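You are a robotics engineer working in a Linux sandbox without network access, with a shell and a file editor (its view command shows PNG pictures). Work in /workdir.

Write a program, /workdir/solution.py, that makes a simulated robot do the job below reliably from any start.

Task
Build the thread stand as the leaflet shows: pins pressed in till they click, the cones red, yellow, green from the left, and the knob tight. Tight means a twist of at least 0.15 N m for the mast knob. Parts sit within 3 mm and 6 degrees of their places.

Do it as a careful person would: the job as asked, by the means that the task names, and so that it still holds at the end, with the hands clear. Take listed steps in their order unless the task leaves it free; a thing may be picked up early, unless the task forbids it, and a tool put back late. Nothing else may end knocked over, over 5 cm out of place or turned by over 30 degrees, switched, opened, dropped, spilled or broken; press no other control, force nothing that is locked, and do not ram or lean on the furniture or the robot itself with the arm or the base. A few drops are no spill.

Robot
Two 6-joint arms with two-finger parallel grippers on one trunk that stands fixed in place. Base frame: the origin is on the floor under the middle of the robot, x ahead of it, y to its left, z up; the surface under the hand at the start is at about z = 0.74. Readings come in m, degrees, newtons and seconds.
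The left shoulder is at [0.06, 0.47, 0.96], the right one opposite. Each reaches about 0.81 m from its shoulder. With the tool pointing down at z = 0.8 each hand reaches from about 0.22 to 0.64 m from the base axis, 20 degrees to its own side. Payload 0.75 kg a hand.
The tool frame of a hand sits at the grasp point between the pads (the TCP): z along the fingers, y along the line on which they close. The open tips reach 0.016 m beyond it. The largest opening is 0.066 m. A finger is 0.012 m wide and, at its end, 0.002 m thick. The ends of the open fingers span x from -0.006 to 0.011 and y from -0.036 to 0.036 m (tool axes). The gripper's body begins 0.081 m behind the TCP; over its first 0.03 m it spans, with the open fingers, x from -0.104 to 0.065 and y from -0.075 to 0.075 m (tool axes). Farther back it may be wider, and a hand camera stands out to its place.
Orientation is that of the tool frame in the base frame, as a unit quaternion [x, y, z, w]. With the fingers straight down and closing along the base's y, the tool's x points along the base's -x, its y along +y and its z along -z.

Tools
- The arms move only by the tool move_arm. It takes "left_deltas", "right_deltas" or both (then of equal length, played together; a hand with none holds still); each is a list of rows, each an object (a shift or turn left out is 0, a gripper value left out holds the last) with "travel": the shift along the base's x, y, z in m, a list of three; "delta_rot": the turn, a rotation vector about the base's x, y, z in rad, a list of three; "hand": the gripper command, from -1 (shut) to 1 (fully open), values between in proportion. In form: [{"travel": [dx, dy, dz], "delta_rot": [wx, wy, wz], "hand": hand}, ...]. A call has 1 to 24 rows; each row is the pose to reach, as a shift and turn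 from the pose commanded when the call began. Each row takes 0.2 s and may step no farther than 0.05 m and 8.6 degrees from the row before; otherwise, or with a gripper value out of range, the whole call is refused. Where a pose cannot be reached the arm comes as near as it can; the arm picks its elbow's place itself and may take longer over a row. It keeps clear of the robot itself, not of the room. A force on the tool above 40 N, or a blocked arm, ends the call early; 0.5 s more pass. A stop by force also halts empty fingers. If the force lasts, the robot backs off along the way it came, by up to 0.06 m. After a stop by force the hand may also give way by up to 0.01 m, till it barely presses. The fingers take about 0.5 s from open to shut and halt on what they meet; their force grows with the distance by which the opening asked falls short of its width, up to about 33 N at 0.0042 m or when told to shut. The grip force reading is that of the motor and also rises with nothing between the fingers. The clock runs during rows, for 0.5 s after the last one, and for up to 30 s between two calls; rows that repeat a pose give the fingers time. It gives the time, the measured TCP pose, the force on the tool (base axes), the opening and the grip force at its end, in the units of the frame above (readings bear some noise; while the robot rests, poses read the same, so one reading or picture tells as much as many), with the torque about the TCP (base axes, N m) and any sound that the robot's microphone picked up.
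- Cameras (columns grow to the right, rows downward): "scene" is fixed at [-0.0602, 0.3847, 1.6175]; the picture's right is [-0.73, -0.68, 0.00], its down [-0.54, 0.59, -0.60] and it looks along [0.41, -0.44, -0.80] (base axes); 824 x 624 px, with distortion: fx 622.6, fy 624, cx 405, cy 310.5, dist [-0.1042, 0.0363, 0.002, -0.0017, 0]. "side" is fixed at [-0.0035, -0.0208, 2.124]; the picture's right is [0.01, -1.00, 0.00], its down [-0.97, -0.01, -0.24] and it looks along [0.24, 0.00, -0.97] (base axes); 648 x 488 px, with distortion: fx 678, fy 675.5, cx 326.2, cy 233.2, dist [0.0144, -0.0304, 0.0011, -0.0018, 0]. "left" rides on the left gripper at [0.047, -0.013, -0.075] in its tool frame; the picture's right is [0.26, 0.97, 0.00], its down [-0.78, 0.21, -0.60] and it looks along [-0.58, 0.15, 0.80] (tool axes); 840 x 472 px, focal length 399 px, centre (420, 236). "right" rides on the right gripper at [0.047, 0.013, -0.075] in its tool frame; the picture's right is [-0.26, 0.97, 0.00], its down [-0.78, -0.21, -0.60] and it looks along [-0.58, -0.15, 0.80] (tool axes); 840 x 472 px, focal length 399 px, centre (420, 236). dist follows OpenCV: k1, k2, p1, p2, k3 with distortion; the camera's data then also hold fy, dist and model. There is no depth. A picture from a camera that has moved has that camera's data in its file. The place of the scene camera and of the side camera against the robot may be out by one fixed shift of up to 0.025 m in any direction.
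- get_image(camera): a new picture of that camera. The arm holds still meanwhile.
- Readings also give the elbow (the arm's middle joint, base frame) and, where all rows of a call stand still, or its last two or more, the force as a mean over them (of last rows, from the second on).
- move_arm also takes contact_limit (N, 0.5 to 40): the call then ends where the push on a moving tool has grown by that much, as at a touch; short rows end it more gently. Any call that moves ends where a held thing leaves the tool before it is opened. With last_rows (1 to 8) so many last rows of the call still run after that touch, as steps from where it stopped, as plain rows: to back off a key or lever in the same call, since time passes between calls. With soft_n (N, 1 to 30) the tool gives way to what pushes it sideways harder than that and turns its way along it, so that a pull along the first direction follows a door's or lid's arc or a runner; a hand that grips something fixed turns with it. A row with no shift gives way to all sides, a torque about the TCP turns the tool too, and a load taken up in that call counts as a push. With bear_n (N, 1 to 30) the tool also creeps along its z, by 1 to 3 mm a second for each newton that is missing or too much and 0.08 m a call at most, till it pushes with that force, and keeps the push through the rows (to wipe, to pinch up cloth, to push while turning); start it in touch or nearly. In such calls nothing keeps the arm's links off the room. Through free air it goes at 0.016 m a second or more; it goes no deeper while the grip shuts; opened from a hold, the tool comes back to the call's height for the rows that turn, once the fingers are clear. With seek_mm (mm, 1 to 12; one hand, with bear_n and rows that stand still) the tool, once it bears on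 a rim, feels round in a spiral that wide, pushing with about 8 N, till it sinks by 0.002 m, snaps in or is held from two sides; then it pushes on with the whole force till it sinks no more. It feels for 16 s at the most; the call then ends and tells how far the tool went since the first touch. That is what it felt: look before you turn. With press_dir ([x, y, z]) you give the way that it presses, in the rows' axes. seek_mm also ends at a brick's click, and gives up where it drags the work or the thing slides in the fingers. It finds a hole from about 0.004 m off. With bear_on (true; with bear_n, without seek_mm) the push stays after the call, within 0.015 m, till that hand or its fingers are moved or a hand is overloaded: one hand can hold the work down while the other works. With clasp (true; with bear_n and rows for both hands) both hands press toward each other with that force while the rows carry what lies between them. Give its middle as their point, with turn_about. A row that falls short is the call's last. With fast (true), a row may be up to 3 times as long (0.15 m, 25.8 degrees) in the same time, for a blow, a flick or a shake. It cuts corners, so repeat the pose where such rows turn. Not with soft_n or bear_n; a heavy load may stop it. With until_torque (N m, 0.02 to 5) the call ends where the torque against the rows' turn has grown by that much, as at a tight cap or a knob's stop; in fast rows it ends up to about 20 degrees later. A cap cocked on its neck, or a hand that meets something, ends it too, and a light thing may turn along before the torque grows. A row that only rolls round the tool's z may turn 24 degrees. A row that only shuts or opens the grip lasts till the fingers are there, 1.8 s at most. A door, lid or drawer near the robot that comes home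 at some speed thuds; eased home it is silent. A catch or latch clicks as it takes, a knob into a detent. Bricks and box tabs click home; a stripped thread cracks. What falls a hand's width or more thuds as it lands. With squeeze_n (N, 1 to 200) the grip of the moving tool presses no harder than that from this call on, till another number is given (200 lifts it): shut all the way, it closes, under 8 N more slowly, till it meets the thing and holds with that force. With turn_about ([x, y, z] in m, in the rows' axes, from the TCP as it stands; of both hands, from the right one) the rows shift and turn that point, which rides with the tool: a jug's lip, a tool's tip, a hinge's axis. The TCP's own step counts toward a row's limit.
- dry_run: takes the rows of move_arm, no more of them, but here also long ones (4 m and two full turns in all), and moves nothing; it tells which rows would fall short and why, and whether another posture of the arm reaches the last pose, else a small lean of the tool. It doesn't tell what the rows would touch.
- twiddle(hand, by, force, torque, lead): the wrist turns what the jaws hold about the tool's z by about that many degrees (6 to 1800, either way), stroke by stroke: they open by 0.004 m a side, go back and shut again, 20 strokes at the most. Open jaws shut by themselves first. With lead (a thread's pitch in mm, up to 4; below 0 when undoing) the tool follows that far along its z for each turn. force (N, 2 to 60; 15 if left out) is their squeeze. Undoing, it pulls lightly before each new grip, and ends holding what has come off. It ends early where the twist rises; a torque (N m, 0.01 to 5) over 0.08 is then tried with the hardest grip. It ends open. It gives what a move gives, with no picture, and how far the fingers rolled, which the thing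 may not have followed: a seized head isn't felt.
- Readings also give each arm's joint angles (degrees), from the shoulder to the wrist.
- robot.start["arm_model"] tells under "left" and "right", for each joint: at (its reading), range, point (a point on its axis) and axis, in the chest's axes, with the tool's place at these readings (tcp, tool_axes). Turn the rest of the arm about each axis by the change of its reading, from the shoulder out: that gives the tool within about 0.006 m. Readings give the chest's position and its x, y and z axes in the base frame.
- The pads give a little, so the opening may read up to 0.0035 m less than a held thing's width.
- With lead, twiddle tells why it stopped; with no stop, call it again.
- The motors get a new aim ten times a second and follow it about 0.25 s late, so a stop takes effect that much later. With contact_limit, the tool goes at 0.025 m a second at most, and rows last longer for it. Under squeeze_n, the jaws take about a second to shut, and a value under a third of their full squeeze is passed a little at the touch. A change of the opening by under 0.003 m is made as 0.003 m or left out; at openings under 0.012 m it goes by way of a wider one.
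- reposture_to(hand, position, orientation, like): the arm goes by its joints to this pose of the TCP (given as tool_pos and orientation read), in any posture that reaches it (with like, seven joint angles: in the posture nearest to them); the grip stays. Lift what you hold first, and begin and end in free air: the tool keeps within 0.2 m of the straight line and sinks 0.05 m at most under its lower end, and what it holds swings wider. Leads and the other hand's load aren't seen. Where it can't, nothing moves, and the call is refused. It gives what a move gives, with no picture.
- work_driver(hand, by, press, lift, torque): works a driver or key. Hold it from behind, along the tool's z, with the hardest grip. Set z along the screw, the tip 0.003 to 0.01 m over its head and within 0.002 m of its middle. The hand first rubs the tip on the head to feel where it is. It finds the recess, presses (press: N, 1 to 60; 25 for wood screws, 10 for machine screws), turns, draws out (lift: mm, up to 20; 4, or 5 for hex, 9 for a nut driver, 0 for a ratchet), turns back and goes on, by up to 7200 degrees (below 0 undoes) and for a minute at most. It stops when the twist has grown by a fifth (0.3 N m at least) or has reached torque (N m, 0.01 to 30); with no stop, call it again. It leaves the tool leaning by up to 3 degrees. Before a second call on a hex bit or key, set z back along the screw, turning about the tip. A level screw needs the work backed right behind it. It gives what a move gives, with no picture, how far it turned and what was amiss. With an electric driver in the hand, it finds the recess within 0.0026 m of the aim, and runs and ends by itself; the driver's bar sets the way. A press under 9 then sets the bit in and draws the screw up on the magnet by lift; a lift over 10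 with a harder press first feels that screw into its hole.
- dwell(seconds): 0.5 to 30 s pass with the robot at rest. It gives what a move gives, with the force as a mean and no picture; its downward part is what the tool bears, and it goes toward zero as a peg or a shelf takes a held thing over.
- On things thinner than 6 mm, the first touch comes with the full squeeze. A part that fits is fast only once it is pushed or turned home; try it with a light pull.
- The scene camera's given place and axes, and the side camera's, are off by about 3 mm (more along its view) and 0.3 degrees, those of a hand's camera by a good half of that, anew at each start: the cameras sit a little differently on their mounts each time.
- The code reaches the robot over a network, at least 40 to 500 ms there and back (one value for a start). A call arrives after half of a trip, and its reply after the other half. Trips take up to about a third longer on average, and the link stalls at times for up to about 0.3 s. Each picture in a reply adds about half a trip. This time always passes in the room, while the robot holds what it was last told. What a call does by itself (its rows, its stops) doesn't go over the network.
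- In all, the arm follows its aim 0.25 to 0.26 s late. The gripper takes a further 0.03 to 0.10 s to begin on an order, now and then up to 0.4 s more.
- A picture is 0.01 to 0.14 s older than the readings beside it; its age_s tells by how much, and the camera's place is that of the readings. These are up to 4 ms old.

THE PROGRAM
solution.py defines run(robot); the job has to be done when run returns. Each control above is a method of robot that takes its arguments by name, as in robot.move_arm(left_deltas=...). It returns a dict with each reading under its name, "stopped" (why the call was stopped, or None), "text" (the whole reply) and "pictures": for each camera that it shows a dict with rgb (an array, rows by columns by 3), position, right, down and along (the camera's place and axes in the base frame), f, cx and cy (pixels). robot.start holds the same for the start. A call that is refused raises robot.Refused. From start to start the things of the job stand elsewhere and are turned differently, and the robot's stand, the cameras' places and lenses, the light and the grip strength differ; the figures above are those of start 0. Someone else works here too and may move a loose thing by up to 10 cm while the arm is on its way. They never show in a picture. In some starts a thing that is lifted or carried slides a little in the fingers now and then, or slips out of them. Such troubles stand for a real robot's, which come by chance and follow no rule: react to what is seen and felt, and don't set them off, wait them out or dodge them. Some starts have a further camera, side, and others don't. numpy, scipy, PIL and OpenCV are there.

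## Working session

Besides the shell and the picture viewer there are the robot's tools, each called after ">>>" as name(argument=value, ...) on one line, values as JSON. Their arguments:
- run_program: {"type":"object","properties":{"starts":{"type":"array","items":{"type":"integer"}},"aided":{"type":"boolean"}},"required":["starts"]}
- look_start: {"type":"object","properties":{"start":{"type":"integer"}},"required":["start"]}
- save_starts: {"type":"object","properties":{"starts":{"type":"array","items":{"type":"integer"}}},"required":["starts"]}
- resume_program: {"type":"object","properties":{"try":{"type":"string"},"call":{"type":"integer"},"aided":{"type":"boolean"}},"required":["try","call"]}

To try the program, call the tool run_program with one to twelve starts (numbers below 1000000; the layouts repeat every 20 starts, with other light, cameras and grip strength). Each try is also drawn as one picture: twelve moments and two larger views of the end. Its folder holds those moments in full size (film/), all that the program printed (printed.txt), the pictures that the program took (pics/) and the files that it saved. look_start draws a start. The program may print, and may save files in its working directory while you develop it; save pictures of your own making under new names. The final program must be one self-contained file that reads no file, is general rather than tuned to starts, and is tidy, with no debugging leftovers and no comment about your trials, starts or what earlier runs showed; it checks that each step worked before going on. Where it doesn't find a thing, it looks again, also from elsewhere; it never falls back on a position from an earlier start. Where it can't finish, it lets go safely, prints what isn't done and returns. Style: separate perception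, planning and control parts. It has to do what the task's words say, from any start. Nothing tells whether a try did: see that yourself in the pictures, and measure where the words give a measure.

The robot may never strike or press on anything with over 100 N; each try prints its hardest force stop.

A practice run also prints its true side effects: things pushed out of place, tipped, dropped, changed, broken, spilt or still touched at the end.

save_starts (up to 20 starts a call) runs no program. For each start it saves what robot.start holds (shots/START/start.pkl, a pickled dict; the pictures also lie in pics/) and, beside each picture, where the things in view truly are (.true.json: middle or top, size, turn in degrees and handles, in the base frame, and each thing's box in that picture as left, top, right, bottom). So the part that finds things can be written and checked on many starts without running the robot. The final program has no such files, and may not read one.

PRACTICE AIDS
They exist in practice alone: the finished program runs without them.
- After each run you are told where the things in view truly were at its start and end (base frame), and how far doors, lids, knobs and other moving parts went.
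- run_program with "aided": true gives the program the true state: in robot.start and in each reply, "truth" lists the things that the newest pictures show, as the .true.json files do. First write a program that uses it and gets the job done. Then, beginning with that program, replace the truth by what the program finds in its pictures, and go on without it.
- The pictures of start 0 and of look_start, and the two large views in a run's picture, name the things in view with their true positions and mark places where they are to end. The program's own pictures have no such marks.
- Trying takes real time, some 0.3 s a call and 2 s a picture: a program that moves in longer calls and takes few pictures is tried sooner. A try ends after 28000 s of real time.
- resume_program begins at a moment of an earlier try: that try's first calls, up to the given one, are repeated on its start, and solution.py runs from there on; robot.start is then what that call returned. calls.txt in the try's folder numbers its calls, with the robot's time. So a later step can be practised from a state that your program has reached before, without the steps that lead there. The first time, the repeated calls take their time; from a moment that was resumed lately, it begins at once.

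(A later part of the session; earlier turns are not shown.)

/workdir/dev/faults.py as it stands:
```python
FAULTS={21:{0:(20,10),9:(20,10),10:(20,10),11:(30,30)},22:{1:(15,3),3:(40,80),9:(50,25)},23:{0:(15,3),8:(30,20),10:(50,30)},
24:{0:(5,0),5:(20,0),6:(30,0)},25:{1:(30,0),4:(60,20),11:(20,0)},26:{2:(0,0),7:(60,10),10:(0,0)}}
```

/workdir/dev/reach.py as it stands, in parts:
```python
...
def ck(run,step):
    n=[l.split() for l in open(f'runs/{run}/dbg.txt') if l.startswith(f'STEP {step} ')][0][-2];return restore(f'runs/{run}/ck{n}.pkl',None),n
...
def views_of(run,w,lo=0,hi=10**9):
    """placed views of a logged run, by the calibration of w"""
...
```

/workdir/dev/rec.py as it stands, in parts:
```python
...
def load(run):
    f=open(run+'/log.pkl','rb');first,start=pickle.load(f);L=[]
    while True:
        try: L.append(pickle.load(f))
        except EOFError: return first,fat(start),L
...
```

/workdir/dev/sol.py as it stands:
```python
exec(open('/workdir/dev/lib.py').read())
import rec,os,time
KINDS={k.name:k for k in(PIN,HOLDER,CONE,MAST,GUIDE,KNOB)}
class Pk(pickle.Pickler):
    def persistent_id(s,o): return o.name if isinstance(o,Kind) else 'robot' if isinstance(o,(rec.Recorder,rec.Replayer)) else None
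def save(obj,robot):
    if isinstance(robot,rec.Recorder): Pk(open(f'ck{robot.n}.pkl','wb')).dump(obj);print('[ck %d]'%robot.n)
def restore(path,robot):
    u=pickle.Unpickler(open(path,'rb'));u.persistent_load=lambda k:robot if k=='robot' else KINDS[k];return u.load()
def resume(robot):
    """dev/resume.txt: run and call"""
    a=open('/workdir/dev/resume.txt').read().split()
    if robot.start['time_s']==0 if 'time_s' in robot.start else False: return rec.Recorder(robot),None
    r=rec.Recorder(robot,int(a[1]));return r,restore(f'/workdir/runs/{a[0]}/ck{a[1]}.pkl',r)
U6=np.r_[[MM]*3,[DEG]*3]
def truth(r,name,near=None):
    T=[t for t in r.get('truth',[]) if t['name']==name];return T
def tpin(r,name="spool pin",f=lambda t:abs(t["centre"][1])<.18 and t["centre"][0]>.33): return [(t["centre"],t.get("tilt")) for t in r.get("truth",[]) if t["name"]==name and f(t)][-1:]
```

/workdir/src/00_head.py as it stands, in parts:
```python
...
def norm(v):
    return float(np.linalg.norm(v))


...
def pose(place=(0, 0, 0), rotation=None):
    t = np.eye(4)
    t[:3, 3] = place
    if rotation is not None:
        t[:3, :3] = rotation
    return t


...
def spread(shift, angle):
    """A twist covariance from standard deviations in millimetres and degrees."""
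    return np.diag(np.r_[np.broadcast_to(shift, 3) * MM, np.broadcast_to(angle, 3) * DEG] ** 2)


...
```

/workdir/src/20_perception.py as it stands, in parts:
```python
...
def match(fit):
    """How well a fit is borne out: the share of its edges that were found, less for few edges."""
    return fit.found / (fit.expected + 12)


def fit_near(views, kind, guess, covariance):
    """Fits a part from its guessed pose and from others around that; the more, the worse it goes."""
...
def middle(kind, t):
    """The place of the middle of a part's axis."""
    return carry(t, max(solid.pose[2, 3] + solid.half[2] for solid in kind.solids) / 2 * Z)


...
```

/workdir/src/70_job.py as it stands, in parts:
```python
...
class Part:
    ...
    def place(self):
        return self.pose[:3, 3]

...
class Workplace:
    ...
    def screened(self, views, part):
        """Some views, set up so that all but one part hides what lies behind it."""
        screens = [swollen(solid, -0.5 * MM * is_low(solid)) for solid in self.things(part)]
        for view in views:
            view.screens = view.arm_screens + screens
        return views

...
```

```bash
cd /workdir; cat > dev/cones.py <<'EOF'
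import sys,glob,re;sys.path.insert(0,'/workdir/dev')
import rec,numpy as np
for run in sorted(glob.glob(sys.argv[1])):
    D=open(run+'/dbg.txt').read().split('STEP ')
    st={int(d.split()[0]):d for d in D[1:]}
    if 9 not in st: continue
    first,start,L=rec.load(run);T=[(c[0],t) for c in L for t in c[3].get('truth',[])]
    b=np.array([t['centre'] for n,t in T if t['name']=='stand base'][0]);o=[]
    for k,y in zip((6,7,8),(85,0,-85)):
        n1=int(st[k+1].split('\n')[0].split()[-2]);m=re.findall(r'seated \[([^\]]*)\]',st[k])[-1].split()[:2]
        H=[(n,tuple(np.rint((np.array(t['centre'])-b)[:2]*1000-(-20,y)).astype(int).tolist())) for n,t in T if t['name']=='serger cone' and n>=n1-3 and np.hypot(*((np.array(t['centre'])-b)[:2]*1000-(-20,y)))<10]
        ch=[H[0][1]]+[(n,h) for (n,h),(_,g) in zip(H[1:],H) if h!=g]
        o.append(f"[{float(m[0]):4.1f},{float(m[1]):4.1f}]{''.join(map(str,ch)).replace(' ','')}")
    print(run[5:],'  '.join(x.ljust(22) for x in o),flush=True)
EOF
python dev/cones.py 'runs/03[789]_start*' > /tmp/o1 & python dev/cones.py 'runs/03[56]_start*'; wait; cat /tmp/o1; awk '/^STEP 8/,/^STEP 9/' runs/039_start23/dbg.txt | tail -22 | cut -c1-150
```

```text
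035_start13 [-0.5, 0.9](0,1)        [-1.7, 1.8](-1,2)       [-0.6,-1.8](0,-1)     
035_start14 [-1.0, 0.1](-1,-1)(941,(-1,0))(947,(-1,-1))(965,(-1,0))(969,(-1,-1))(975,(-1,0))  [ 0.4, 0.7](1,1)(929,(0,1))  [ 0.5, 0.1](0,0)      
035_start3 [ 0.4, 0.3](0,0)        [-0.0, 1.4](0,2)(756,(0,3))  [ 0.4, 1.9](1,2)      
035_start4 [ 1.3, 0.1](2,-1)       [ 1.2,-0.3](1,-1)(760,(1,0))(886,(1,-1))(892,(1,0))  [ 1.1, 1.5](1,1)      
035_start5 [ 0.1, 1.4](0,1)        [-1.2, 1.1](-1,2)       [ 0.4, 0.7](1,0)(1024,(0,0))(1028,(1,0))(1082,(0,0))
036_start17 [-0.0, 0.3](0,0)        [ 0.4, 0.7](0,1)        [ 0.2,-0.6](0,-1)     
036_start8 [ 0.1, 1.1](0,1)        [ 0.3, 0.9](0,1)        [-0.1, 1.6](0,2)      
036_start9 [ 0.4,-0.0](1,-1)       [-0.8, 1.5](0,1)        [ 0.5, 1.3](0,1)      
037_start15 [-0.2, 0.0](0,0)(1067,(1,0))(1072,(0,0))  [ 0.1,-0.2](0,-1)       [ 0.7, 0.5](1,0)      
037_start20 [ 1.1,-1.1](1,-1)       [-0.4, 0.6](0,0)        [-0.9,-1.2](-2,-2)(943,(-1,-2))
038_start16 [ 1.1,-1.2](1,-2)       [-1.5, 1.1](-1,0)(1097,(-1,1))(1290,(-1,0))(1328,(-1,1))(1332,(-1,0))(1350,(-1,1))(1352,(-1,0))(1380,(-1,1))  [-0.0, 1.9](0,1)      
038_start18 [-0.9, 1.6](0,1)        [ 0.0, 0.6](0,0)        [-0.7, 1.2](0,0)      
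038_start19 [ 0.3, 0.5](1,0)        [-0.2, 1.4](0,1)(896,(0,2))  [ 1.0, 1.4](1,2)      
038_start22 [-1.0, 1.3](0,0)        [ 0.6, 0.2](1,0)        [-0.1, 1.4](0,0)      
039_start21 [ 0.6,-0.8](1,-1)       [-0.4, 1.4](0,1)        [-0.4, 1.2](-1,1)     
039_start22 [-1.3, 1.4](-1,1)       [-0.5, 0.5](0,0)        [-0.8, 0.8](-1,2)     
039_start23 [ 0.5,-0.6](1,-1)       [-0.1, 1.1](0,1)        [ 1.5, 2.3](1,3)      
039_start24 [-0.1,-0.5](1,-1)       [-0.8, 0.7](-1,0)       [ 0.8, 2.1](1,1)      
039_start25 [ 1.0,-1.0](2,-2)(1065,(2,-1))(1073,(2,-2))(1075,(2,-1))  [-0.7, 0.7](-1,2)       [-0.1, 0.9](0,1)      
      lower 0.0 [ 0.63  1.75 78.  ] 1.6 ([0.354, -0.052, 0.895], 2, 33.0)
      lower 0.0 [ 0.49  1.56 76.96] 0.7 ([0.353, -0.052, 0.894], 2, 33.0)
      lower 0.0 [-0.37  2.41 73.45] 0.0 ([0.353, -0.051, 0.89], 2, 33.0)
      lower 0.0 [-0.08  2.92 68.95] 0.0 ([0.353, -0.051, 0.886], 2, 33.0)
      lower 0.0 [ 2.2   3.57 67.32] 0.6 ([0.355, -0.05, 0.884], 2, 33.0)
      lower 0.0 [ 2.79  2.63 63.04] 0.4 ([0.356, -0.051, 0.88], 2, 33.0)
      lower 0.0 [ 1.07  1.2  59.53] 1.4 ([0.354, -0.052, 0.876], 2, 33.0)
      lower 0.0 [-0.69  1.79 52.62] 0.9 ([0.352, -0.052, 0.869], 2, 33.0)
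      lower 0.0 [-1.66  2.86 44.37] -0.2 ([0.351, -0.05, 0.861], 2, 32.0)
      lower 0.0 [ 0.34  3.64 37.51] 1.6 ([0.353, -0.049, 0.854], 3, 32.0)
      lower 0.0 [ 1.14  2.01 32.05] 0.5 ([0.354, -0.051, 0.849], 3, 32.0)
      lower 0.0 [ 1.72 -0.22 28.92] 1.9 ([0.354, -0.053, 0.846], 3, 32.0)
      lower 0.0 [ 1.02  0.68 24.33] 1.9 ([0.353, -0.052, 0.841], 3, 33.0)
      lower 0.0 [ 0.51  0.85 18.19] 1.2 ([0.353, -0.052, 0.835], 3, 33.0)
      lower 0.0 [ 0.09  0.19 12.42] 1.1 ([0.353, -0.053, 0.829], 3, 32.0)
      lower 0.0 [ 0.68 -0.07  8.78] 0.9 ([0.353, -0.053, 0.825], 3, 33.0)
      lower 0.0 [-0.33  0.33  2.18] -0.7 ([0.353, -0.053, 0.819], 2, 32.0)
      lower 0.0 [ 0.62 -3.94  1.34] 5.1 ([0.353, -0.056, 0.818], 1, 33.0)
      lower 2.2 [ 0.37 -5.22  1.31] 7.2 ([0.353, -0.056, 0.818], 1, 33.0)
   sight green cone 0.84 148 [ 1.46  2.26  0.55  0.96 -1.02  0.01] [1, 1] s047
   seated [ 1.46  2.26  0.55  0.96 -1.02  0.01]
STEP 9 mast 833 1673.8
```

```bash
cd /workdir; cat > dev/cones2.py <<'EOF'
import sys,glob,re;sys.path.insert(0,'/workdir/dev')
import rec,numpy as np
for run in sorted(glob.glob(sys.argv[1])):
    D=open(run+'/dbg.txt').read().split('STEP ')
    st={int(d.split()[0]):d for d in D[1:]}
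    if 9 not in st: continue
    first,start,L=rec.load(run);T=[(c[0],t) for c in L for t in c[3].get('truth',[])]
    b=np.array([t['centre'] for n,t in T if t['name']=='stand base'][0]);C={c[0]:c for c in L}
    for k,y in zip((6,7,8),(85,0,-85)):
        n1=int(st[k+1].split('\n')[0].split()[-2])
        op=[n for n in range(n1-8,n1) if C[n][1]=='move_arm' and any('hand' in r for key in ('left_deltas','right_deltas') for r in C[n][2].get(key,[]))][0]
        h='left' if 'left_deltas' in C[op][2] else 'right';o=[]
        p0=np.array(C[op][3][h+'_tool_pos'])
        for n in range(op-4,op+2):
            t=[t for t in C[n][3].get('truth',[]) if t['name']=='serger cone' and np.hypot(*((np.array(t['centre'])-b)[:2]*1000-(-20,y)))<10]
            d=(np.array(C[n][3][h+'_tool_pos'])-p0)*1000
            o.append(('%5.1f%5.1f%5.1f'%tuple(d) if n<op else '')+(' (%d,%d,%d t%s)'%(*np.rint((np.array(t[0]['centre'])-b)[:2]*1000-(-20,y)),round(t[0]['centre'][2]*1000-817),t[0].get('tilt')) if t else ''))
        print(run[-7:],h[0],' |'.join(o))
EOF
python dev/cones2.py 'runs/039_start2[1-5]';python dev/cones2.py 'runs/035_start[34]'
```

```text
start21 l   0.1  0.0  5.9 (2,-1,7 t1) |  0.4  0.0  3.5 (2,-1,4 t2) | -0.1 -0.2  0.8 (1,-1,2 t2) |  0.6 -0.9  0.0 (2,-2,1 t2) | (1,-1,0 t0) | (1,-1,0 t0)
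start21 l  -1.0  2.0  2.6 (0,3,4 t1) |  0.7 -0.7  3.0 (2,0,4 t1) |  0.8 -0.8  0.6 (2,0,2 t1) | -0.2  0.4  0.0 (1,1,1 t1) | (0,1,0 t0) | (0,1,0 t0)
start21 l   0.4  1.0  4.3 (0,1,5 t2) | -0.2 -0.1  4.1 (0,0,5 t2) |  0.2 -0.3  0.1 (0,0,1 t2) |  0.0  0.0  0.1 (0,0,1 t2) | (-1,1,0 t0) | (-1,1,0 t0)
start22 l   1.7 -0.4  5.9 (1,0,7 t1) |  1.4 -1.1  3.7 (1,-1,5 t1) |  0.5 -0.5  1.3 (0,0,2 t1) |  0.0 -0.2  0.1 (0,0,1 t1) | (-1,1,0 t0) | (-1,1,0 t0)
start22 l  -0.1 -0.5  3.8 (0,0,6 t0) |  0.3 -1.1  2.9 (1,-1,5 t0) |  0.1 -1.1  0.2 (1,-1,2 t0) | -0.3 -0.4 -0.1 (0,0,2 t1) | (0,0,0 t0) | (0,0,0 t0)
start22 l   1.3 -0.8  6.5 (2,1,9 t2) |  0.0  0.4  1.4 (0,2,3 t2) |  0.4 -0.7  0.2 (1,1,2 t2) | -0.3  0.3  0.2 (0,2,2 t2) | (-1,2,0 t0) | (-1,2,0 t0)
start23 l   1.0  2.3  5.1 (1,0,6 t1) |  1.0  2.0  2.9 (1,0,4 t1) |  0.4  0.7  1.1 (1,-1,2 t1) |  0.4  0.2  0.1 (1,-2,1 t1) | (1,-1,0 t0) | (1,-1,0 t0)
start23 l  -0.7  0.7  5.1 (1,1,7 t2) | -0.6  0.4  0.9 (1,1,3 t2) |  0.1 -0.1  0.4 (2,0,3 t2) |  0.1  0.0  0.2 (2,0,2 t2) | (0,1,0 t0) | (0,1,0 t0)
start23 l   1.3  0.2  8.3 (2,3,8 t1) |  1.8 -0.7  5.9 (2,2,6 t1) |  0.7 -0.7  2.1 (1,2,2 t1) |  0.8 -1.0  1.8 (1,2,2 t1) | (1,3,0 t0) | (1,3,0 t0)
start24 l  -0.1  0.4  7.7 (1,-1,8 t1) |  0.3 -0.1  4.1 (2,-1,4 t1) | -0.2 -0.5  1.2 (1,-1,1 t1) |  0.1 -0.7  0.9 (1,-2,1 t1) | (1,-1,0 t0) | (1,-1,0 t0)
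start24 l   1.8 -1.7  8.0 (2,-2,7 t1) | -0.1  0.0  3.1 (0,0,3 t2) |  0.9 -1.1  2.9 (1,-1,2 t1) |  0.1 -0.2  1.8 (0,-1,1 t1) | (-1,0,0 t0) | (-1,0,0 t0)
start24 l   0.3  0.0  6.4 (3,1,6 t1) |  0.1  0.4  1.4 (2,1,1 t2) |  1.0 -1.5  1.5 (3,0,2 t3) |  0.5 -0.6  1.3 (3,0,1 t2) | (1,1,0 t0) | (1,1,0 t0)
start25 l  -0.4  1.1  4.1 (2,-2,7 t1) | -0.6  0.8  1.9 (2,-2,5 t1) | -0.1 -0.1  0.2 (2,-3,3 t1) | -0.1 -0.1  0.1 (2,-3,3 t1) | (2,-2,0 t0) | (2,-2,0 t0)
start25 l   0.3  0.6  6.0 (2,2,9 t3) | -0.3  0.7  0.8 (1,2,4 t3) | -0.4  0.6  0.4 (1,2,3 t3) | -0.4  0.2  0.1 (1,2,3 t3) | (-1,2,0 t0) | (-1,2,0 t0)
start25 l   0.8 -1.1  5.9 (2,-1,8 t1) |  0.1 -0.1  2.8 (1,0,5 t1) |  0.2 -0.3  0.5 (1,0,3 t1) |  0.1 -0.1  0.2 (1,0,2 t2) | (0,1,0 t0) | (0,1,0 t0)
_start3 l   0.0  1.9  5.1 (1,1,7 t1) | -1.1  1.2  2.9 (0,0,4 t1) | -0.6  1.1 -0.6 (0,0,1 t1) |  0.0  0.0 -0.1 (1,-1,1 t1) | (0,0,0 t0) | (0,0,0 t0)
_start3 l   0.5  1.4  4.1 (2,3,7 t2) |  0.7  0.8  1.6 (2,2,4 t2) |  0.5  1.0  0.0 (2,2,2 t2) |  0.6  0.7  0.1 (2,2,2 t2) | (0,2,0 t0) | (0,2,0 t0)
_start3 l   1.6  1.1  6.0 (3,2,8 t2) |  0.1  1.0  2.4 (1,2,5 t2) |  0.3  0.2 -0.3 (2,1,2 t2) |  0.5  0.2 -0.2 (2,1,2 t2) | (1,2,0 t0) | (1,2,0 t0)
_start4 l  -1.0  1.1  2.2 (2,0,6 t1) | -1.0  0.7 -0.3 (2,-1,4 t1) | -0.3  0.2 -0.5 (2,-2,4 t1) | -0.5  0.5 -0.2 (2,-1,4 t1) | (2,-1,0 t0) | (2,-1,0 t0)
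_start4 l  -0.4  1.0  4.9 (2,-1,8 t1) | -0.9  1.2  0.8 (1,0,4 t1) | -0.5  0.8 -1.2 (2,0,2 t1) | -0.8  1.1  0.0 (1,0,3 t1) | (1,-1,0 t0) | (1,-1,0 t0)
_start4 l   0.3  0.8  4.1 (2,2,7 t1) |  0.3 -0.3  3.4 (2,1,6 t1) |  0.0 -0.1  0.3 (2,1,3 t1) |  0.6 -0.3  0.0 (2,1,3 t1) | (1,1,0 t0) | (1,1,0 t0)
```

```bash
cd /workdir; cat > dev/cones3.py <<'EOF'
import sys,glob,re;sys.path.insert(0,'/workdir/dev')
from reach import *
E=[]
for run in sorted(glob.glob(sys.argv[1])):
    D=open(run+'/dbg.txt').read().split('STEP ')
    st={int(d.split()[0]):d for d in D[1:]}
    if 9 not in st: continue
    first,start,L=rec.load(run);T=[(c[0],t) for c in L for t in c[3].get('truth',[])]
    b=np.array([t['centre'] for n,t in T if t['name']=='stand base'][0]);o=[]
    for k,y in zip((6,7,8),(85,0,-85)):
        w,n=ck(run[5:],k+1);n=int(n);V=views_of(run[5:],w,n-1,n);part=w.fitted[-1]
        for v in V: v.arm_screens=[]
        w.screened(V,part);seat=np.array([-20,y])
        t=[(np.array(t['centre'])-b)[:2]*1000-seat for m,t in T if t['name']=='serger cone' and m>=n-3 and np.hypot(*((np.array(t['centre'])-b)[:2]*1000-seat))<10][0]
        flat=pose([*part.place[:2],PLATE_TOP])
        f=fit_near(V,CONE,flat,spread([2,2,.3],.15))
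        e=[part.place[:2]/MM-seat-t,middle(CONE,part.pose)[:2]/MM-seat-t,middle(CONE,f.pose)[:2]/MM-seat-t];E.append(np.r_[e[0],e[1],e[2]])
        if norm(e[2])>1: print(run[5:],k,t,E[-1],round(match(f),2),flush=True)
print(len(E),'mean',np.mean(E,0),'std',np.std(E,0))
EOF
python dev/cones3.py 'runs/039_start2[1-5]' > /tmp/o1 & python dev/cones3.py 'runs/03[78]_start*'; wait; cat /tmp/o1
```

```text
038_start16 7 [-1.  0.] [-0.39  1.24 -0.34  1.02 -0.3   0.97] 0.85
038_start22 6 [0. 0.] [-0.97  1.21 -0.8   0.95 -0.7   0.87] 0.87
18 mean [-0.18  0.63 -0.18  0.49 -0.14  0.35] std [0.48 0.5  0.34 0.32 0.35 0.4 ]
039_start21 7 [-0.  1.] [-0.34  0.49 -0.5   0.62 -0.61  0.8 ] 0.86
039_start25 6 [ 2. -2.] [-1.    0.9  -0.85  0.83 -0.77  0.78] 0.83
15 mean [-0.19  0.13 -0.29  0.25 -0.31  0.34] std [0.43 0.65 0.33 0.49 0.31 0.36]
```

```bash
cd /workdir; ls; ls src dev; wc -l src/*.py; cat solution.py; cat dev/exp.py
```

```text
dev
pics
runs
shots
solution.py
src
start0
dev:
__pycache__
ba0.py
build.py
cal1.py
cal2.py
cone.py
cone2.py
cone3.py
cones.py
cones2.py
cones3.py
ease.py
ed.py
err0.py
exp.py
exp_pins.py
faults.py
final.py
fine.py
fine2.py
fine3.py
fine4.py
fine5.py
fing0.py
fing1.py
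fr0.py
hist.py
ikfit.py
kin0.py
knob.py
lg.py
lib.py
mksurv.py
mksurv2.py
mkviews.py
mode.txt
mont.py
moved.py
ov0.py
pecks.py
plat.py
play.py
reach.py
reach2.py
rec.py
resume.txt
rp1.py
rp2.py
shelf.py
sol.py
stair.py
stair2.py
stiff.py
sv.py
sv2.py
sv3.py
t1.py
t2.py
t3.py
t4.py
t5.py
t6.py
t7.py
t8.py
top.py
trace.py
vis0.py

src:
00_head.py
10_kit.py
20_perception.py
30_calibration.py
40_planning.py
50_control.py
70_job.py
80_steps.py
90_run.py
   123 src/00_head.py
   316 src/10_kit.py
   422 src/20_perception.py
   143 src/30_calibration.py
   322 src/40_planning.py
   252 src/50_control.py
   267 src/70_job.py
   340 src/80_steps.py
   202 src/90_run.py
  2387 total
exec(open('/workdir/dev/exp.py').read())
import sys;sys.path.insert(0,'/workdir/dev')
import sol
from sol import *
exec(open('/workdir/dev/faults.py').read())
START=int(os.getcwd().split('start')[-1].split('_')[0]) if 'start' in os.getcwd() else -1
def inject():
    F=dict(FAULTS.get(START,{}));pick0=sol.pick
    def pick(work,t):
        pick0(work,t);f=F.pop(len(work.fitted),None)
        if f:
            h=t.hand;up,tilt=f;h.glide(shifted(h.tool,up*MM*Z))
            for sg in (1,-1,0):
                p=straight_path(h.arm,h.tool,swung(h.tool,carry(h.tool,PINCH),h.tool[:3,1]*sg*tilt*DEG))
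                if p is not None: h.move(p);break
            h.set_fingers(FULL_OPENING);h.set_fingers(0);dbg('  FAULT',work.link.robot.n,work.link.sounds[-2:]);raise Stopped('injected drop')
    sol.pick=pick
def run(robot):
    inject()
    robot,w=resume(robot)
    if w is None: return sol.run(robot)
    w.link.reading={**w.link.reading,**robot.start}
    for p in w.parts: p.failures.clear()
    try: build(w)
    except (Setback,DeadEnd) as e: print('END',e)
    stand_down(w)
```

```bash
cd /workdir; cat src/80_steps.py src/90_run.py
```

```text
# ==================================================================================================
# Handling parts
# ==================================================================================================

SQUEEZE = {"cone": 20}                    # newtons, for what does not bear the full grip
TIGHT = 0.24                              # N m; well over what is asked, since the torque is read coarsely
PITCH, MOST_TURNS = 1 * MM, 14            # of the knob's thread


def doubt_about(point, part, shift, angle, frame=np.eye(4)):
    """The covariance of a part's pose if it may have shifted, and turned about a point, along a frame's axes."""
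    to_part = lever(part.place - point) @ np.kron(np.eye(2), frame[:3, :3])
    return to_part @ spread(shift, angle) @ to_part.T


def sight(work, views, part, doubt):
    """Looks for a part near where it is thought to be; notes its pose and tells whether it is there."""
    fit = fit_near(work.screened(views, part), part.kind, part.pose, doubt)
    is_side_on = any(abs(unit(part.place - view.eye) @ part.pose[:3, 2]) < 0.7 for view in views)
    if part.may_be_swapped and is_side_on:
        fit, part.may_be_swapped = right_way_up(views, fit), len(views) < 3
    dbg("   sight", part.name, round(match(fit), 2), fit.expected, gap(fit.pose, part.pose) / TWIST_UNITS, [int(v.is_placed) for v in views], show(views, part.kind, fit.pose))  # DEBUG
    if match(fit) > 0.45:
        part.pose = fit.pose
    return match(fit) > 0.45


def confirm(work, views, part, doubt):
    """Measures a part that no hand holds, and gives it up for lost if it is not there."""
    if not sight(work, views, part, doubt):
        part.lose()
        raise Setback(f"the {part.name} is not where it should be")


def take_hold(work, transfer):
    """Takes a close look at a part and grips it."""
    hand, part, grasp = transfer.hand, transfer.part, transfer.grasp
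    in_part = inverse(transfer.source.nearest(part.pose)) @ transfer.pick
    work.rest(work.other(hand))
    hand.set_fingers(FULL_OPENING)
    work.reach(hand, backed(part.pose @ in_part))
    confirm(work, [work.look(hand)], part, spread(2, 1.5) if part.depth else RESTING)
    tool = part.pose @ in_part
    if norm(gap(tool, transfer.pick)[3:]) > 20 * DEG:
        raise Setback(f"the {part.name} lies otherwise than it seemed to")
    hand.set_fingers(grasp.opening)
    hand.glide(backed(tool, 50 * MM))
    hand.approach(tool, PINCH, -tool[:3, 2], 1.5 * MM)
    hand.set_fingers(0, SQUEEZE.get(part.kind.name, 200))
    dbg("   width", hand.opening, "hold err", gap(inverse(hand.tool) @ part.pose, inverse(in_part)) / TWIST_UNITS)  # DEBUG
    if not hand.grips(grasp):
        part.lose()
        raise Setback(f"the fingers closed to {hand.opening / MM:.0f} mm on the {part.name}")
    hold = inverse(hand.tool) @ part.pose
    hand.grasp, hand.hold = grasp, shifted(hold, (inverse(in_part) - hold)[1, 3] * Y)


def pick(work, transfer):
    hand, part = transfer.hand, transfer.part
    take_hold(work, transfer)
    hand.load, hand.origin, hand.first_hold = part, part.seat, hand.hold
    hand.glide(hand.origin.raised(hand.tool), 7 * MM)


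def watch(work, hand, targets, tools, count=2):
    """Pictures by the other hand, from different sides, of some points beside a hand's working poses."""
    watcher = work.other(hand)
    watcher.set_fingers(FULL_OPENING)
    in_use = [swollen(solid, 12 * MM) for tool in tools for solid in gripper_solids(tool, FULL_OPENING)]
    body = gripper_solids(tools[0], hand.opening)
    screens = [swollen(solid, -2 * MM) for solid in work.things(hand.load) + body[:1] + body[2:]]
    screens = [solid for solid in screens if distances(targets, [solid]).min() > 0]
    centre, across, sights, views = np.mean(targets, axis=0), tools[0][:3, 1], [], []

    def merit(v):
        way = unit(centre - v.eye)
        flat = unit(way[:2])
        fresh = 1 - abs(flat @ sights[0]) ** 2 if sights else abs(flat @ unit(across[:2]))
        return (3 * np.mean(~blocked(v.eye, targets, screens)) + 1.5 * fresh - 1.2 * abs(way[2] + 0.3)
                - 5 * norm(centre - v.eye) - watcher.arm.strain(v.q))

    choice = [v for distance in (0.17, 0.21, 0.26, 0.33) for v in vantages(
        watcher.arm, centre, distance, watcher.points(), work.things() + in_use, (0, 15, 30, 45))]
    for _ in range(count):
        for best in sorted(choice, key=merit, reverse=True)[:8]:
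            path = clear_path(watcher.arm, watcher.q, best.q, watcher.points(), work.obstacles(watcher))
            if path is not None:
                watcher.move(path, 42 * MM)
                views.append(work.look(watcher))
                sights.append(unit((centre - best.eye)[:2]))
                break
    if not views:
        raise Setback(f"the {watcher.name} hand finds no place to watch from")
    return views


def bring(work, hand, seat, tool):
    """Carries a part to over its seat, and measures how it lies in the fingers and where the seat is."""
    part, before = hand.load, hand.hold
    work.reach(hand, seat.raised(tool))
    targets = seat.place + np.outer(seat.depth + np.array([1, 6, 14, 22, 30]) * MM, seat.axis)
    views = watch(work, hand, targets, [*seat.moves(tool), tool]) + [work.look(hand)]
    doubt = doubt_about(carry(hand.tool, PINCH), part, [3, 0.6, 3], [1.2, 5, 1.2], hand.tool)
    if not (sight(work, views, part, doubt) or sight(work, views, part, 9 * doubt)):
        raise Setback(f"the {part.name} does not show in the fingers")
    hand.hold = inverse(hand.tool) @ part.pose
    base = seat.base
    if base:                              # it can lean in its hole, and mostly stands upright
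        base.pose = pose(base.home.place, turn(Z * heading(base.pose)))
        sight(work, views, base, doubt_about(base.place + PEG_LENGTH * Z, base, 0.4, [1.5, 1.5, 2]))
    if norm(gap(hand.hold, before)[3:]) > 8 * DEG:
        raise Setback(f"the {part.name} has turned in the fingers")


def search_offsets(count):
    """Level offsets around a place, the nearest first."""
    return [0.6 * MM * np.sqrt(i) * turn(Z * 2.4 * i) @ X for i in range(count)]


def enter(hand, seat, stages, slack=0.7 * MM, tries=6):
    """Lowers a held part past the first touch, trying beside the spot if it meets a rim.

    Each stage is a depth that it has to reach, and the force allowed for that. Returns the tool
    pose for the seated part.
    """
    point, target = hand.hold[:3, 3], seat.tool(hand)
    for offset in search_offsets(tries):
        goal = shifted(target, offset)
        hand.approach(shifted(goal, (seat.depth + 3 * MM) * seat.axis), point, tolerance=slack)
        dbg("    peck", offset / MM, -hand.miss(goal, point) / MM, hand.force)  # DEBUG
        floors = [(seat.depth - lead, force) for lead, force in stages]
        if all(hand.lower(goal, point, floor, force, axis=seat.axis) < floor for floor, force in floors):
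            return goal
        hand.ease()
    raise Setback(f"the {hand.load.name} does not go on")


def let_go(hand, seat):
    """Opens the fingers and backs them off the part."""
    part = hand.load
    hand.ease()
    part.pose, part.depth, hand.load = hand.tool @ hand.hold, seat.depth, None
    hand.set_fingers(hand.grasp.opening)
    hand.back_off()
    hand.set_fingers(FULL_OPENING)


def inspect(work, part, guess, doubt):
    """Measures a part that has just been let go, with both hands' cameras."""
    part.pose = guess
    confirm(work, [work.look(hand) for hand in work.hands], part, doubt)


def set_down(work, hand, seat):
    """Sets a held part down on a flat place, and measures how it has come to rest."""
    part, tool, point = hand.load, seat.tool(hand), hand.hold[:3, 3]
    hand.glide(shifted(tool, 16 * MM * Z), 8 * MM)
    hand.lower(tool, point, -10 * MM, 4, 3 * MM)
    let_go(hand, seat)
    inspect(work, part, shifted(seat.nearest(part.pose), (part.place - seat.place) * [1, 1, 0]), RESTING)


# ---- the ways of fitting ---------------------------------------------------------------------------

def press_on(work, pin, seat):
    """Presses on the top of a pin with shut fingertips, and measures how it stands then."""
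    top = carry(pin.pose, PIN_LENGTH * Z)
    options = []
    for hand in work.hands:
        for tilt in np.radians([-3, 3, 8, 15, 22, 30]):
            point = TIP + 4 * MM * X * np.clip((tilt + 3 * DEG) / (8 * DEG), 0, 1)
            tool = tool_at(top, attitude(hand.arm.outward(top), tilt), point)
            posture = best_posture(hand.arm, [tool], lambda t: [shifted(t, LIFT * Z)], 0, work.things(pin))
            if posture.tool is not None:
                options.append((posture.cost + ((tilt + 3 * DEG) / (20 * DEG)) ** 2, hand, tool, point))
    if not options:
        raise Setback("no hand reaches the top of the pin")
    _, hand, tool, point = min(options, key=lambda option: option[0])
    dbg("   press_on", hand.name, hand.arm.joints(tool) / DEG)  # DEBUG
    work.rest(work.other(hand))
    hand.set_fingers(0)
    work.reach(hand, shifted(tool, LIFT * Z))
    hand.approach(shifted(tool, 3.5 * MM * Z), point)
    if abs(hand.lower(tool, point, -3 * MM, 4)) < 3 * MM:
        hand.press(shifted(hand.tool, (seat.place - top) * [1, 1, 0]), point, 35)
    hand.ease()
    hand.glide(shifted(hand.tool, LIFT * Z), 8 * MM)
    hand.set_fingers(FULL_OPENING)
    targets = carry(pin.pose, np.outer([20, 40, 60, 80], Z) * MM)
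    views = [work.look(hand)] + watch(work, hand, targets, [hand.tool], 1)
    confirm(work, views, pin, doubt_about(pin.place, pin, [0.5, 0.5, 3], 2.5))


def wedge_in(work, hand, seat):
    """Pushes a pin into its hole as far as the grip on it allows."""
    pin = hand.load
    work.link.sounds.clear()
    goal = enter(hand, seat, [(1.1 * MM, 7), (3.6 * MM, 13)], tries=3)
    hand.lower(goal, hand.hold[:3, 3], 5.3 * MM, 12)
    let_go(hand, seat)
    wedged = 0 if work.link.heard(*CLICKS) else 4.5 * MM
    inspect(work, pin, shifted(seat.nearest(pin.pose), wedged * Z), spread([0.5, 0.5, 1.5], 2.5))


def click_in(work, pin, seat):
    """Presses on a wedged pin till it clicks."""
    for _ in range(3):
        if not work.link.heard(*CLICKS):
            press_on(work, pin, seat)
    if not work.link.heard(*CLICKS):
        raise Setback("the pin does not click")


def slide_on(work, hand, seat):
    """Lowers a part onto a pin or the stud, or into the socket, till it rests."""
    part, point = hand.load, hand.hold[:3, 3]
    slack = {"cone": 4 * MM, "holder": 1.2 * MM}.get(part.kind.name, 0.7 * MM)
    lead, step = (4 * MM, 2 * MM) if part.kind is KNOB else (9 * MM, 6 * MM)
    goal = enter(hand, seat, [(lead, 4.5)], slack)
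    height = hand.lower(goal, point, -6 * MM, 4.5, step, seat.axis)
    if part.kind is CONE:                 # it has play on its holder, and bearing down shifts it
        hand.approach(shifted(goal, (height + MM) * seat.axis), point)
    let_go(hand, seat)
    guess = shifted(seat.nearest(part.pose), height * seat.axis * (part.kind is KNOB))
    inspect(work, part, guess, spread([1, 1, 3], 2))


def thread_on(work, hand, seat):
    """Threads the guide over the stud, and then works it onto the square stub."""
    guide, point, stub = hand.load, hand.hold[:3, 3], MAST_STUB - MAST_SHOULDER
    target = enter(hand, seat, [(7 * MM, 4)])
    for offset in search_offsets(12):
        goal = shifted(target, offset)
        if offset.any():
            hand.glide(shifted(goal, (stub + 8 * MM) * Z), 5 * MM)
        if hand.lower(goal, point, -3 * MM, 4, axis=seat.axis) < stub / 2:
            break
    let_go(hand, seat)
    inspect(work, guide, guide.pose, spread([1, 1, 2], 2))


class Wrench:
    """A hand that has taken hold of the knob on its stud, and turns it stroke by stroke."""

    def __init__(self, work, knob, seat):
        site = Site(seat._replace(swing=30 * DEG), work.things(knob))
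        route = plan_direct(work.hands, knob, site, site)
        if route is None:
            raise Setback("no hand can turn the knob")
        take_hold(work, route.transfers[0])
        hand = route.transfers[0].hand
        self.hand, self.seat, self.tool = hand, seat, seat.tool(hand)
        self.grip = carry(hand.hold, KNOB_HEIGHT / 2 * Z)
        cones = [solid for part in work.fitted if part.kind is CONE for solid in part.solids]
        self.start, self.end = swing_range(hand.arm, self.tool, seat, work.fixtures() + cones)
        self.height = 0                                   # of the knob over its seat

    def swing(self, angle, step, **options):
        goal = shifted(self.seat.turned(self.tool, angle), max(self.height, 0) * self.seat.axis)
        self.hand.move(straight_path(self.hand.arm, self.hand.tool, goal, self.grip), step, **options)
        return goal

    def stroke(self, step):
        """Turns the knob clockwise, and tells whether the torque has risen."""
        try:
            self.swing(self.end, step, until_torque=TIGHT)
        except Stopped as stop:
            if "torque" not in str(stop):
                raise
            return True
        self.height -= PITCH * (self.start - self.end) / (2 * np.pi)
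        return False

    def regrip(self):
        self.hand.set_fingers(FULL_OPENING)
        goal = self.swing(self.start, 40 * MM)
        for _ in range(3):
            if norm(self.hand.miss(goal, self.grip)) > 2.5 * MM:
                self.hand.steer(goal, self.grip)
        self.hand.set_fingers(0)
        if not self.hand.grips(self.hand.grasp):
            raise Setback("the fingers have lost the knob")

    def tighten(self):
        """Presses the knob on and turns it till the torque has stopped two strokes in a row."""
        self.height, stops = self.hand.lower(self.tool, self.hand.hold[:3, 3], 0, 3, axis=self.seat.axis), 0
        dbg("   arc", self.start / DEG, self.end / DEG, self.height / MM)  # DEBUG
        for _ in range(int(MOST_TURNS * 2 * np.pi / (self.start - self.end))):
            stops = stops + 1 if self.stroke(12 * MM if stops else 35 * MM) else 0
            dbg("    stroke", stops, round(self.height / MM, 1), self.hand.link.reading[self.hand.name + "_wrist_torque"], -self.hand.miss(self.tool, self.grip) / MM, tload(self.hand, KNOB), tload(self.hand, GUIDE))  # DEBUG
            if self.hand.link.heard("crack"):
                raise Setback("the knob's thread has cracked")
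            if stops == 2:
                return
            self.regrip()
        raise Setback("the knob does not get tight")

    def square_up(self, aside, angle):
        """Takes out a shift and a turn of the mast's top, within the play of its socket, and lets go."""
        hand, back = self.hand, np.clip(-angle, -4 * DEG, 4 * DEG)
        goal = shifted(swung(hand.tool, carry(hand.tool, self.grip), back * Z), -aside)
        hand.move(straight_path(hand.arm, hand.tool, goal, self.grip))
        for _ in range(3):
            if norm(hand.miss(goal, self.grip)[:2]) > 0.8 * MM:
                hand.steer(goal, self.grip)
        hand.set_fingers(FULL_OPENING)
        hand.back_off()


def measure_top(work, hand, knob):
    """Measures the mast and what is on it; returns how far the guide is shifted aside and turned."""
    mast, guide = knob.home.base, work.fitted[-1]
    targets = carry(mast.pose, np.outer([100, 130, 160, 180, 200], Z) * MM)
    views = watch(work, hand, targets, [hand.tool]) + [work.look(hand)]
    mast.pose = pose(mast.home.place, turn(Z * heading(mast.pose)))
    sight(work, views, mast, doubt_about((mast.place + SOCKET) / 2, mast, 0.3, [1, 1, 2]))
    guide.pose, knob.pose = guide.home.pose, knob.home.pose
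    if not (sight(work, views, guide, spread([1.5, 1.5, 0.7], [1, 1, 2]))
            and sight(work, views, knob, spread([1.5, 1.5, 2], 1))):
        raise Setback("the top of the mast cannot be made out")
    dbg("   top", (guide.place - SOCKET)[:2] / MM, round(heading(guide.pose) / DEG, 1), (knob.place - guide.place) / MM, tload(hand, KNOB), tload(hand, GUIDE))  # DEBUG
    return (guide.place - SOCKET) * [1, 1, 0], heading(guide.pose)


def screw_tight(work, knob, seat):
    """Turns the knob that sits on the stud till it is tight, and squares the mast up again."""
    guide = work.fitted[-1]
    for attempt in range(3):
        wrench = Wrench(work, knob, seat)
        if attempt == 0:
            wrench.tighten()
        wrench.square_up(*measure_top(work, wrench.hand, knob))
        aside, angle = measure_top(work, wrench.hand, knob)
        if (knob.place - guide.place)[2] > GUIDE_HEIGHT + 2 * MM:
            raise Setback("the knob has stopped short of the guide")
        if max(norm(aside), norm(aside + angle * EYES[1][0] / 2 * Y)) < 2 * MM and abs(angle) < 3.5 * DEG:
            return
    raise Setback("the mast does not stand straight")


# ==================================================================================================
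# The job
# ==================================================================================================

ATTEMPTS = 10
EASY = 1.2                                # the cost of a transfer that needs no second thought

# One of some parts is `put` on a seat. If it needs it, it is then made fast there by `fasten`;
# till then it may stand `proud` of its place.
Step = namedtuple("Step", "kind colour seat put fasten proud", defaults=[None, 0])


def leaflet(fitted):
    """The leaflet's steps in their order; each is made up from the parts fitted before it."""
    for hole in HOLES:
        yield Step(PIN, None, Seat(None, pose(hole - PEG_LENGTH * Z), PEG_LENGTH, 0), wedge_in, click_in, 5 * MM)
    over_pins = [Seat(pin, pose(PEG_LENGTH * Z), PIN_LENGTH - PEG_LENGTH, 0) for pin in fitted[:3]]
    for seat in over_pins:
        yield Step(HOLDER, None, seat, slide_on)
    for seat, colour in zip(over_pins, ("red", "yellow", "green")):
        yield Step(CONE, colour, seat, slide_on)
    in_socket = Seat(None, pose([*SOCKET[:2], PLATE_TOP]), SOCKET[2] - PLATE_TOP, np.pi / 2)
    yield Step(MAST, None, in_socket, slide_on)
    mast, stud = next(part for part in fitted if part.kind is MAST), MAST_LENGTH - MAST_SHOULDER
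    square = turn(-Z * (heading(mast.pose) - 0.3 * wrapped(heading(mast.pose), np.pi / 2)))
    yield Step(GUIDE, None, Seat(mast, pose(MAST_SHOULDER * Z, square), stud, 2 * np.pi), thread_on)
    on_guide = Seat(mast, pose((MAST_SHOULDER + GUIDE_HEIGHT) * Z), stud - GUIDE_HEIGHT, 0)
    yield Step(KNOB, None, on_guide, slide_on, screw_tight, 6 * MM)


def is_put(part, step):
    distance, angle = step.seat.misfit(part.pose)
    return distance < 3.5 * MM + step.proud and angle < (12 if step.fasten else 5.5) * DEG


def choose(work, parts, seat, without=()):
    """The best route by which to bring one of some parts to a seat, or None."""
    best, shoulders = None, [hand.arm.shoulder for hand in work.hands]
    for relays in range(3):
        for part in parts:
            solids = work.things(part, *without)
            stops = free_sites(part, solids, shoulders) if relays else []
            best = plan_route(work.hands, part, Site(part.seat, solids), Site(seat, solids),
                              best.cost if best else np.inf, stops, relays) or best
        if best and (relays or best.cost < EASY):
            [dbg("  fetch", t.part.name, t.hand.name, round(best.cost, 2), round(t.grasp.cost, 2), t.hand.arm.joints(t.pick) / DEG, t.hand.arm.joints(t.place) / DEG, "" if t.seat is seat else ("relay", t.seat.place / MM, t.seat.pose[:3, 2])) for t in best.transfers]  # DEBUG
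            break
    return best


def make_room(work, part, seat):
    """A route that takes the nearest loose thing away, if such things keep a part from its seat, or None."""
    centre = middle(part.kind, part.pose)
    elbow_room = placed([cylinder(0.13, 4 * MM, 6 * MM)], pose(centre * [1, 1, 0]))
    apart = {other: distances(centre[None], other.solids)[0] for other in work.parts
             if other is not part and other not in work.fitted}
    near = sorted((other for other in apart if apart[other] < 0.12), key=apart.get)
    for other in near if near and choose(work, [part], seat, near) else []:
        solids = work.things(other)
        source = Site(other.seat, solids)
        for site in free_sites(other, solids + elbow_room, [other.place]):
            route = plan_direct(work.hands, other, source, site, 2.5)
            if route:
                dbg("  make room", other.name, round(route.cost, 2), other.place / MM, site.seat.place / MM)  # DEBUG
                return route
    return None


def next_route(work, parts, seat):
    """Chooses what to move next; a part that has fallen on the plate goes before the others."""
    fallen = [part for part in parts if ground(part.place) == PLATE_TOP]
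    route = choose(work, fallen, seat) or choose(work, parts, seat) or make_room(work, parts[0], seat)
    if route is None:
        parts[0].lose()                                   # so that it is measured anew
        raise Setback(f"no hand can bring the {parts[0].name} to its place")
    return route


def deliver(work, parts, step):
    """Puts one of some parts on its seat, by way of stops on the board if that is surer."""
    for _ in range(4):
        for transfer in next_route(work, parts, step.seat).transfers:
            hand, part, seat = transfer.hand, transfer.part, transfer.seat
            part.failures[hand.name, id(transfer.grasp)] += 1             # till it has worked
            pick(work, transfer)
            bring(work, hand, seat, transfer.place)
            (step.put if seat is step.seat else set_down)(work, hand, seat)
            part.failures[hand.name, id(transfer.grasp)] -= 1
            if seat is step.seat:
                return


def placing(work, hand, seat):
    """The best tool pose for a hand's load at a seat, as it now lies in the fingers, or None."""
    tools = [t @ inverse(hand.hold) for t in seat.poses()]
    return best_posture(hand.arm, tools, seat.moves, hand.grasp.opening, work.things(hand.load)).tool


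def put_away(work, hand):
    """Sets a hand's load down where it was taken from, or on a free place, or else just as it was taken."""
    part = hand.load
    seats = [site.seat for site in free_sites(part, work.things(part), [part.place])]
    for seat in [hand.origin] * (hand.origin.depth == 0) + seats:
        tool = placing(work, hand, seat)
        if tool is not None:
            break
    else:
        seat, hand.hold = hand.origin, hand.first_hold
        tool = seat.pose @ inverse(hand.hold)
    work.reach(hand, seat.raised(tool))
    set_down(work, hand, seat)


def carry_on(work, hand, step, once_more):
    """Tries once more to put a hand's load on its seat, or else puts it away to take it anew."""
    tool = placing(work, hand, step.seat) if once_more else None
    if tool is None:
        return put_away(work, hand)
    bring(work, hand, step.seat, tool)
    step.put(work, hand, step.seat)


def withdraw(work, hand):
    """Draws a hand back from whatever it is close to, with its load if it still has that."""
    if hand.load:
        hand.set_fingers(0, SQUEEZE.get(hand.load.kind.name, 200))
        if not hand.grips(hand.grasp):
            hand.load.lose()
            hand.load = None
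    if not hand.load:
        hand.set_fingers(np.clip(hand.opening + 14 * MM, 26 * MM, FULL_OPENING))
    if clearance(carry(hand.tool, hand.points()), work.obstacles(hand)) < 12 * MM:
        hand.back_off(LIFT if hand.load else 50 * MM)
    if not hand.load:
        hand.set_fingers(FULL_OPENING)


def regroup(work):
    """After a setback, draws the hands back and looks for whatever has got lost."""
    for hand in work.hands:
        withdraw(work, hand)
    if any(part.pose is None for part in work.parts):
        work.survey()


def perform(work, step):
    """Does one step of the leaflet, trying again after setbacks, and returns the part fitted."""
    parts = work.loose(step.kind, step.colour)
    for attempt in range(ATTEMPTS):
        try:
            if attempt:
                regroup(work)
            for hand in work.hands:
                if hand.load:
                    carry_on(work, hand, step, hand.load in parts and attempt % 3 != 0)
            if not any(is_put(part, step) for part in parts):
                deliver(work, parts, step)
            part = min(parts, key=lambda part: norm(part.place - step.seat.place))
            dbg("   seated", gap(part.pose, step.seat.nearest(part.pose)) / TWIST_UNITS)  # DEBUG
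            if not is_put(part, step):
                distance, angle = step.seat.misfit(part.pose)
                raise Setback(f"the {part.name} is {distance / MM:.1f} mm and {angle / DEG:.0f} degrees off")
            part.home = step.seat
            if step.fasten:
                step.fasten(work, part, step.seat)
            return part
        except (Setback, ValueError) as setback:
            print(f"Setback: {setback}")
            dbg("  SETBACK", getattr(work.link.robot, "n", ""), setback)  # DEBUG
    raise DeadEnd(f"the {parts[0].name} could not be fitted")


def build(work):
    for step in islice(leaflet(work.fitted), len(work.fitted), None):
        dbg("STEP", len(work.fitted), step.kind.name, getattr(work.link.robot, "n", ""), work.link.reading["time_s"])  # DEBUG
        checkpoint(work)  # DEBUG
        work.fitted.append(perform(work, step))


def stand_down(work):
    """Leaves both hands empty and at rest, as far as that can be done."""
    for action, hand in product((withdraw, put_away, Workplace.rest), work.hands):
        try:
            if hand.load or action is not put_away:
                action(work, hand)
        except (Setback, ValueError) as trouble:
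            print(f"While standing down: {trouble}")


def run(robot):
    work = Workplace(robot)
    try:
        work.begin()
        build(work)
        print("The thread stand is built.")
    except (DeadEnd, Setback, ValueError) as trouble:
        missing = [part.name for part in work.parts if part not in work.fitted]
        print(f"Not finished, as {trouble}. Not fitted: {', '.join(missing)}.")
    finally:
        stand_down(work)
```

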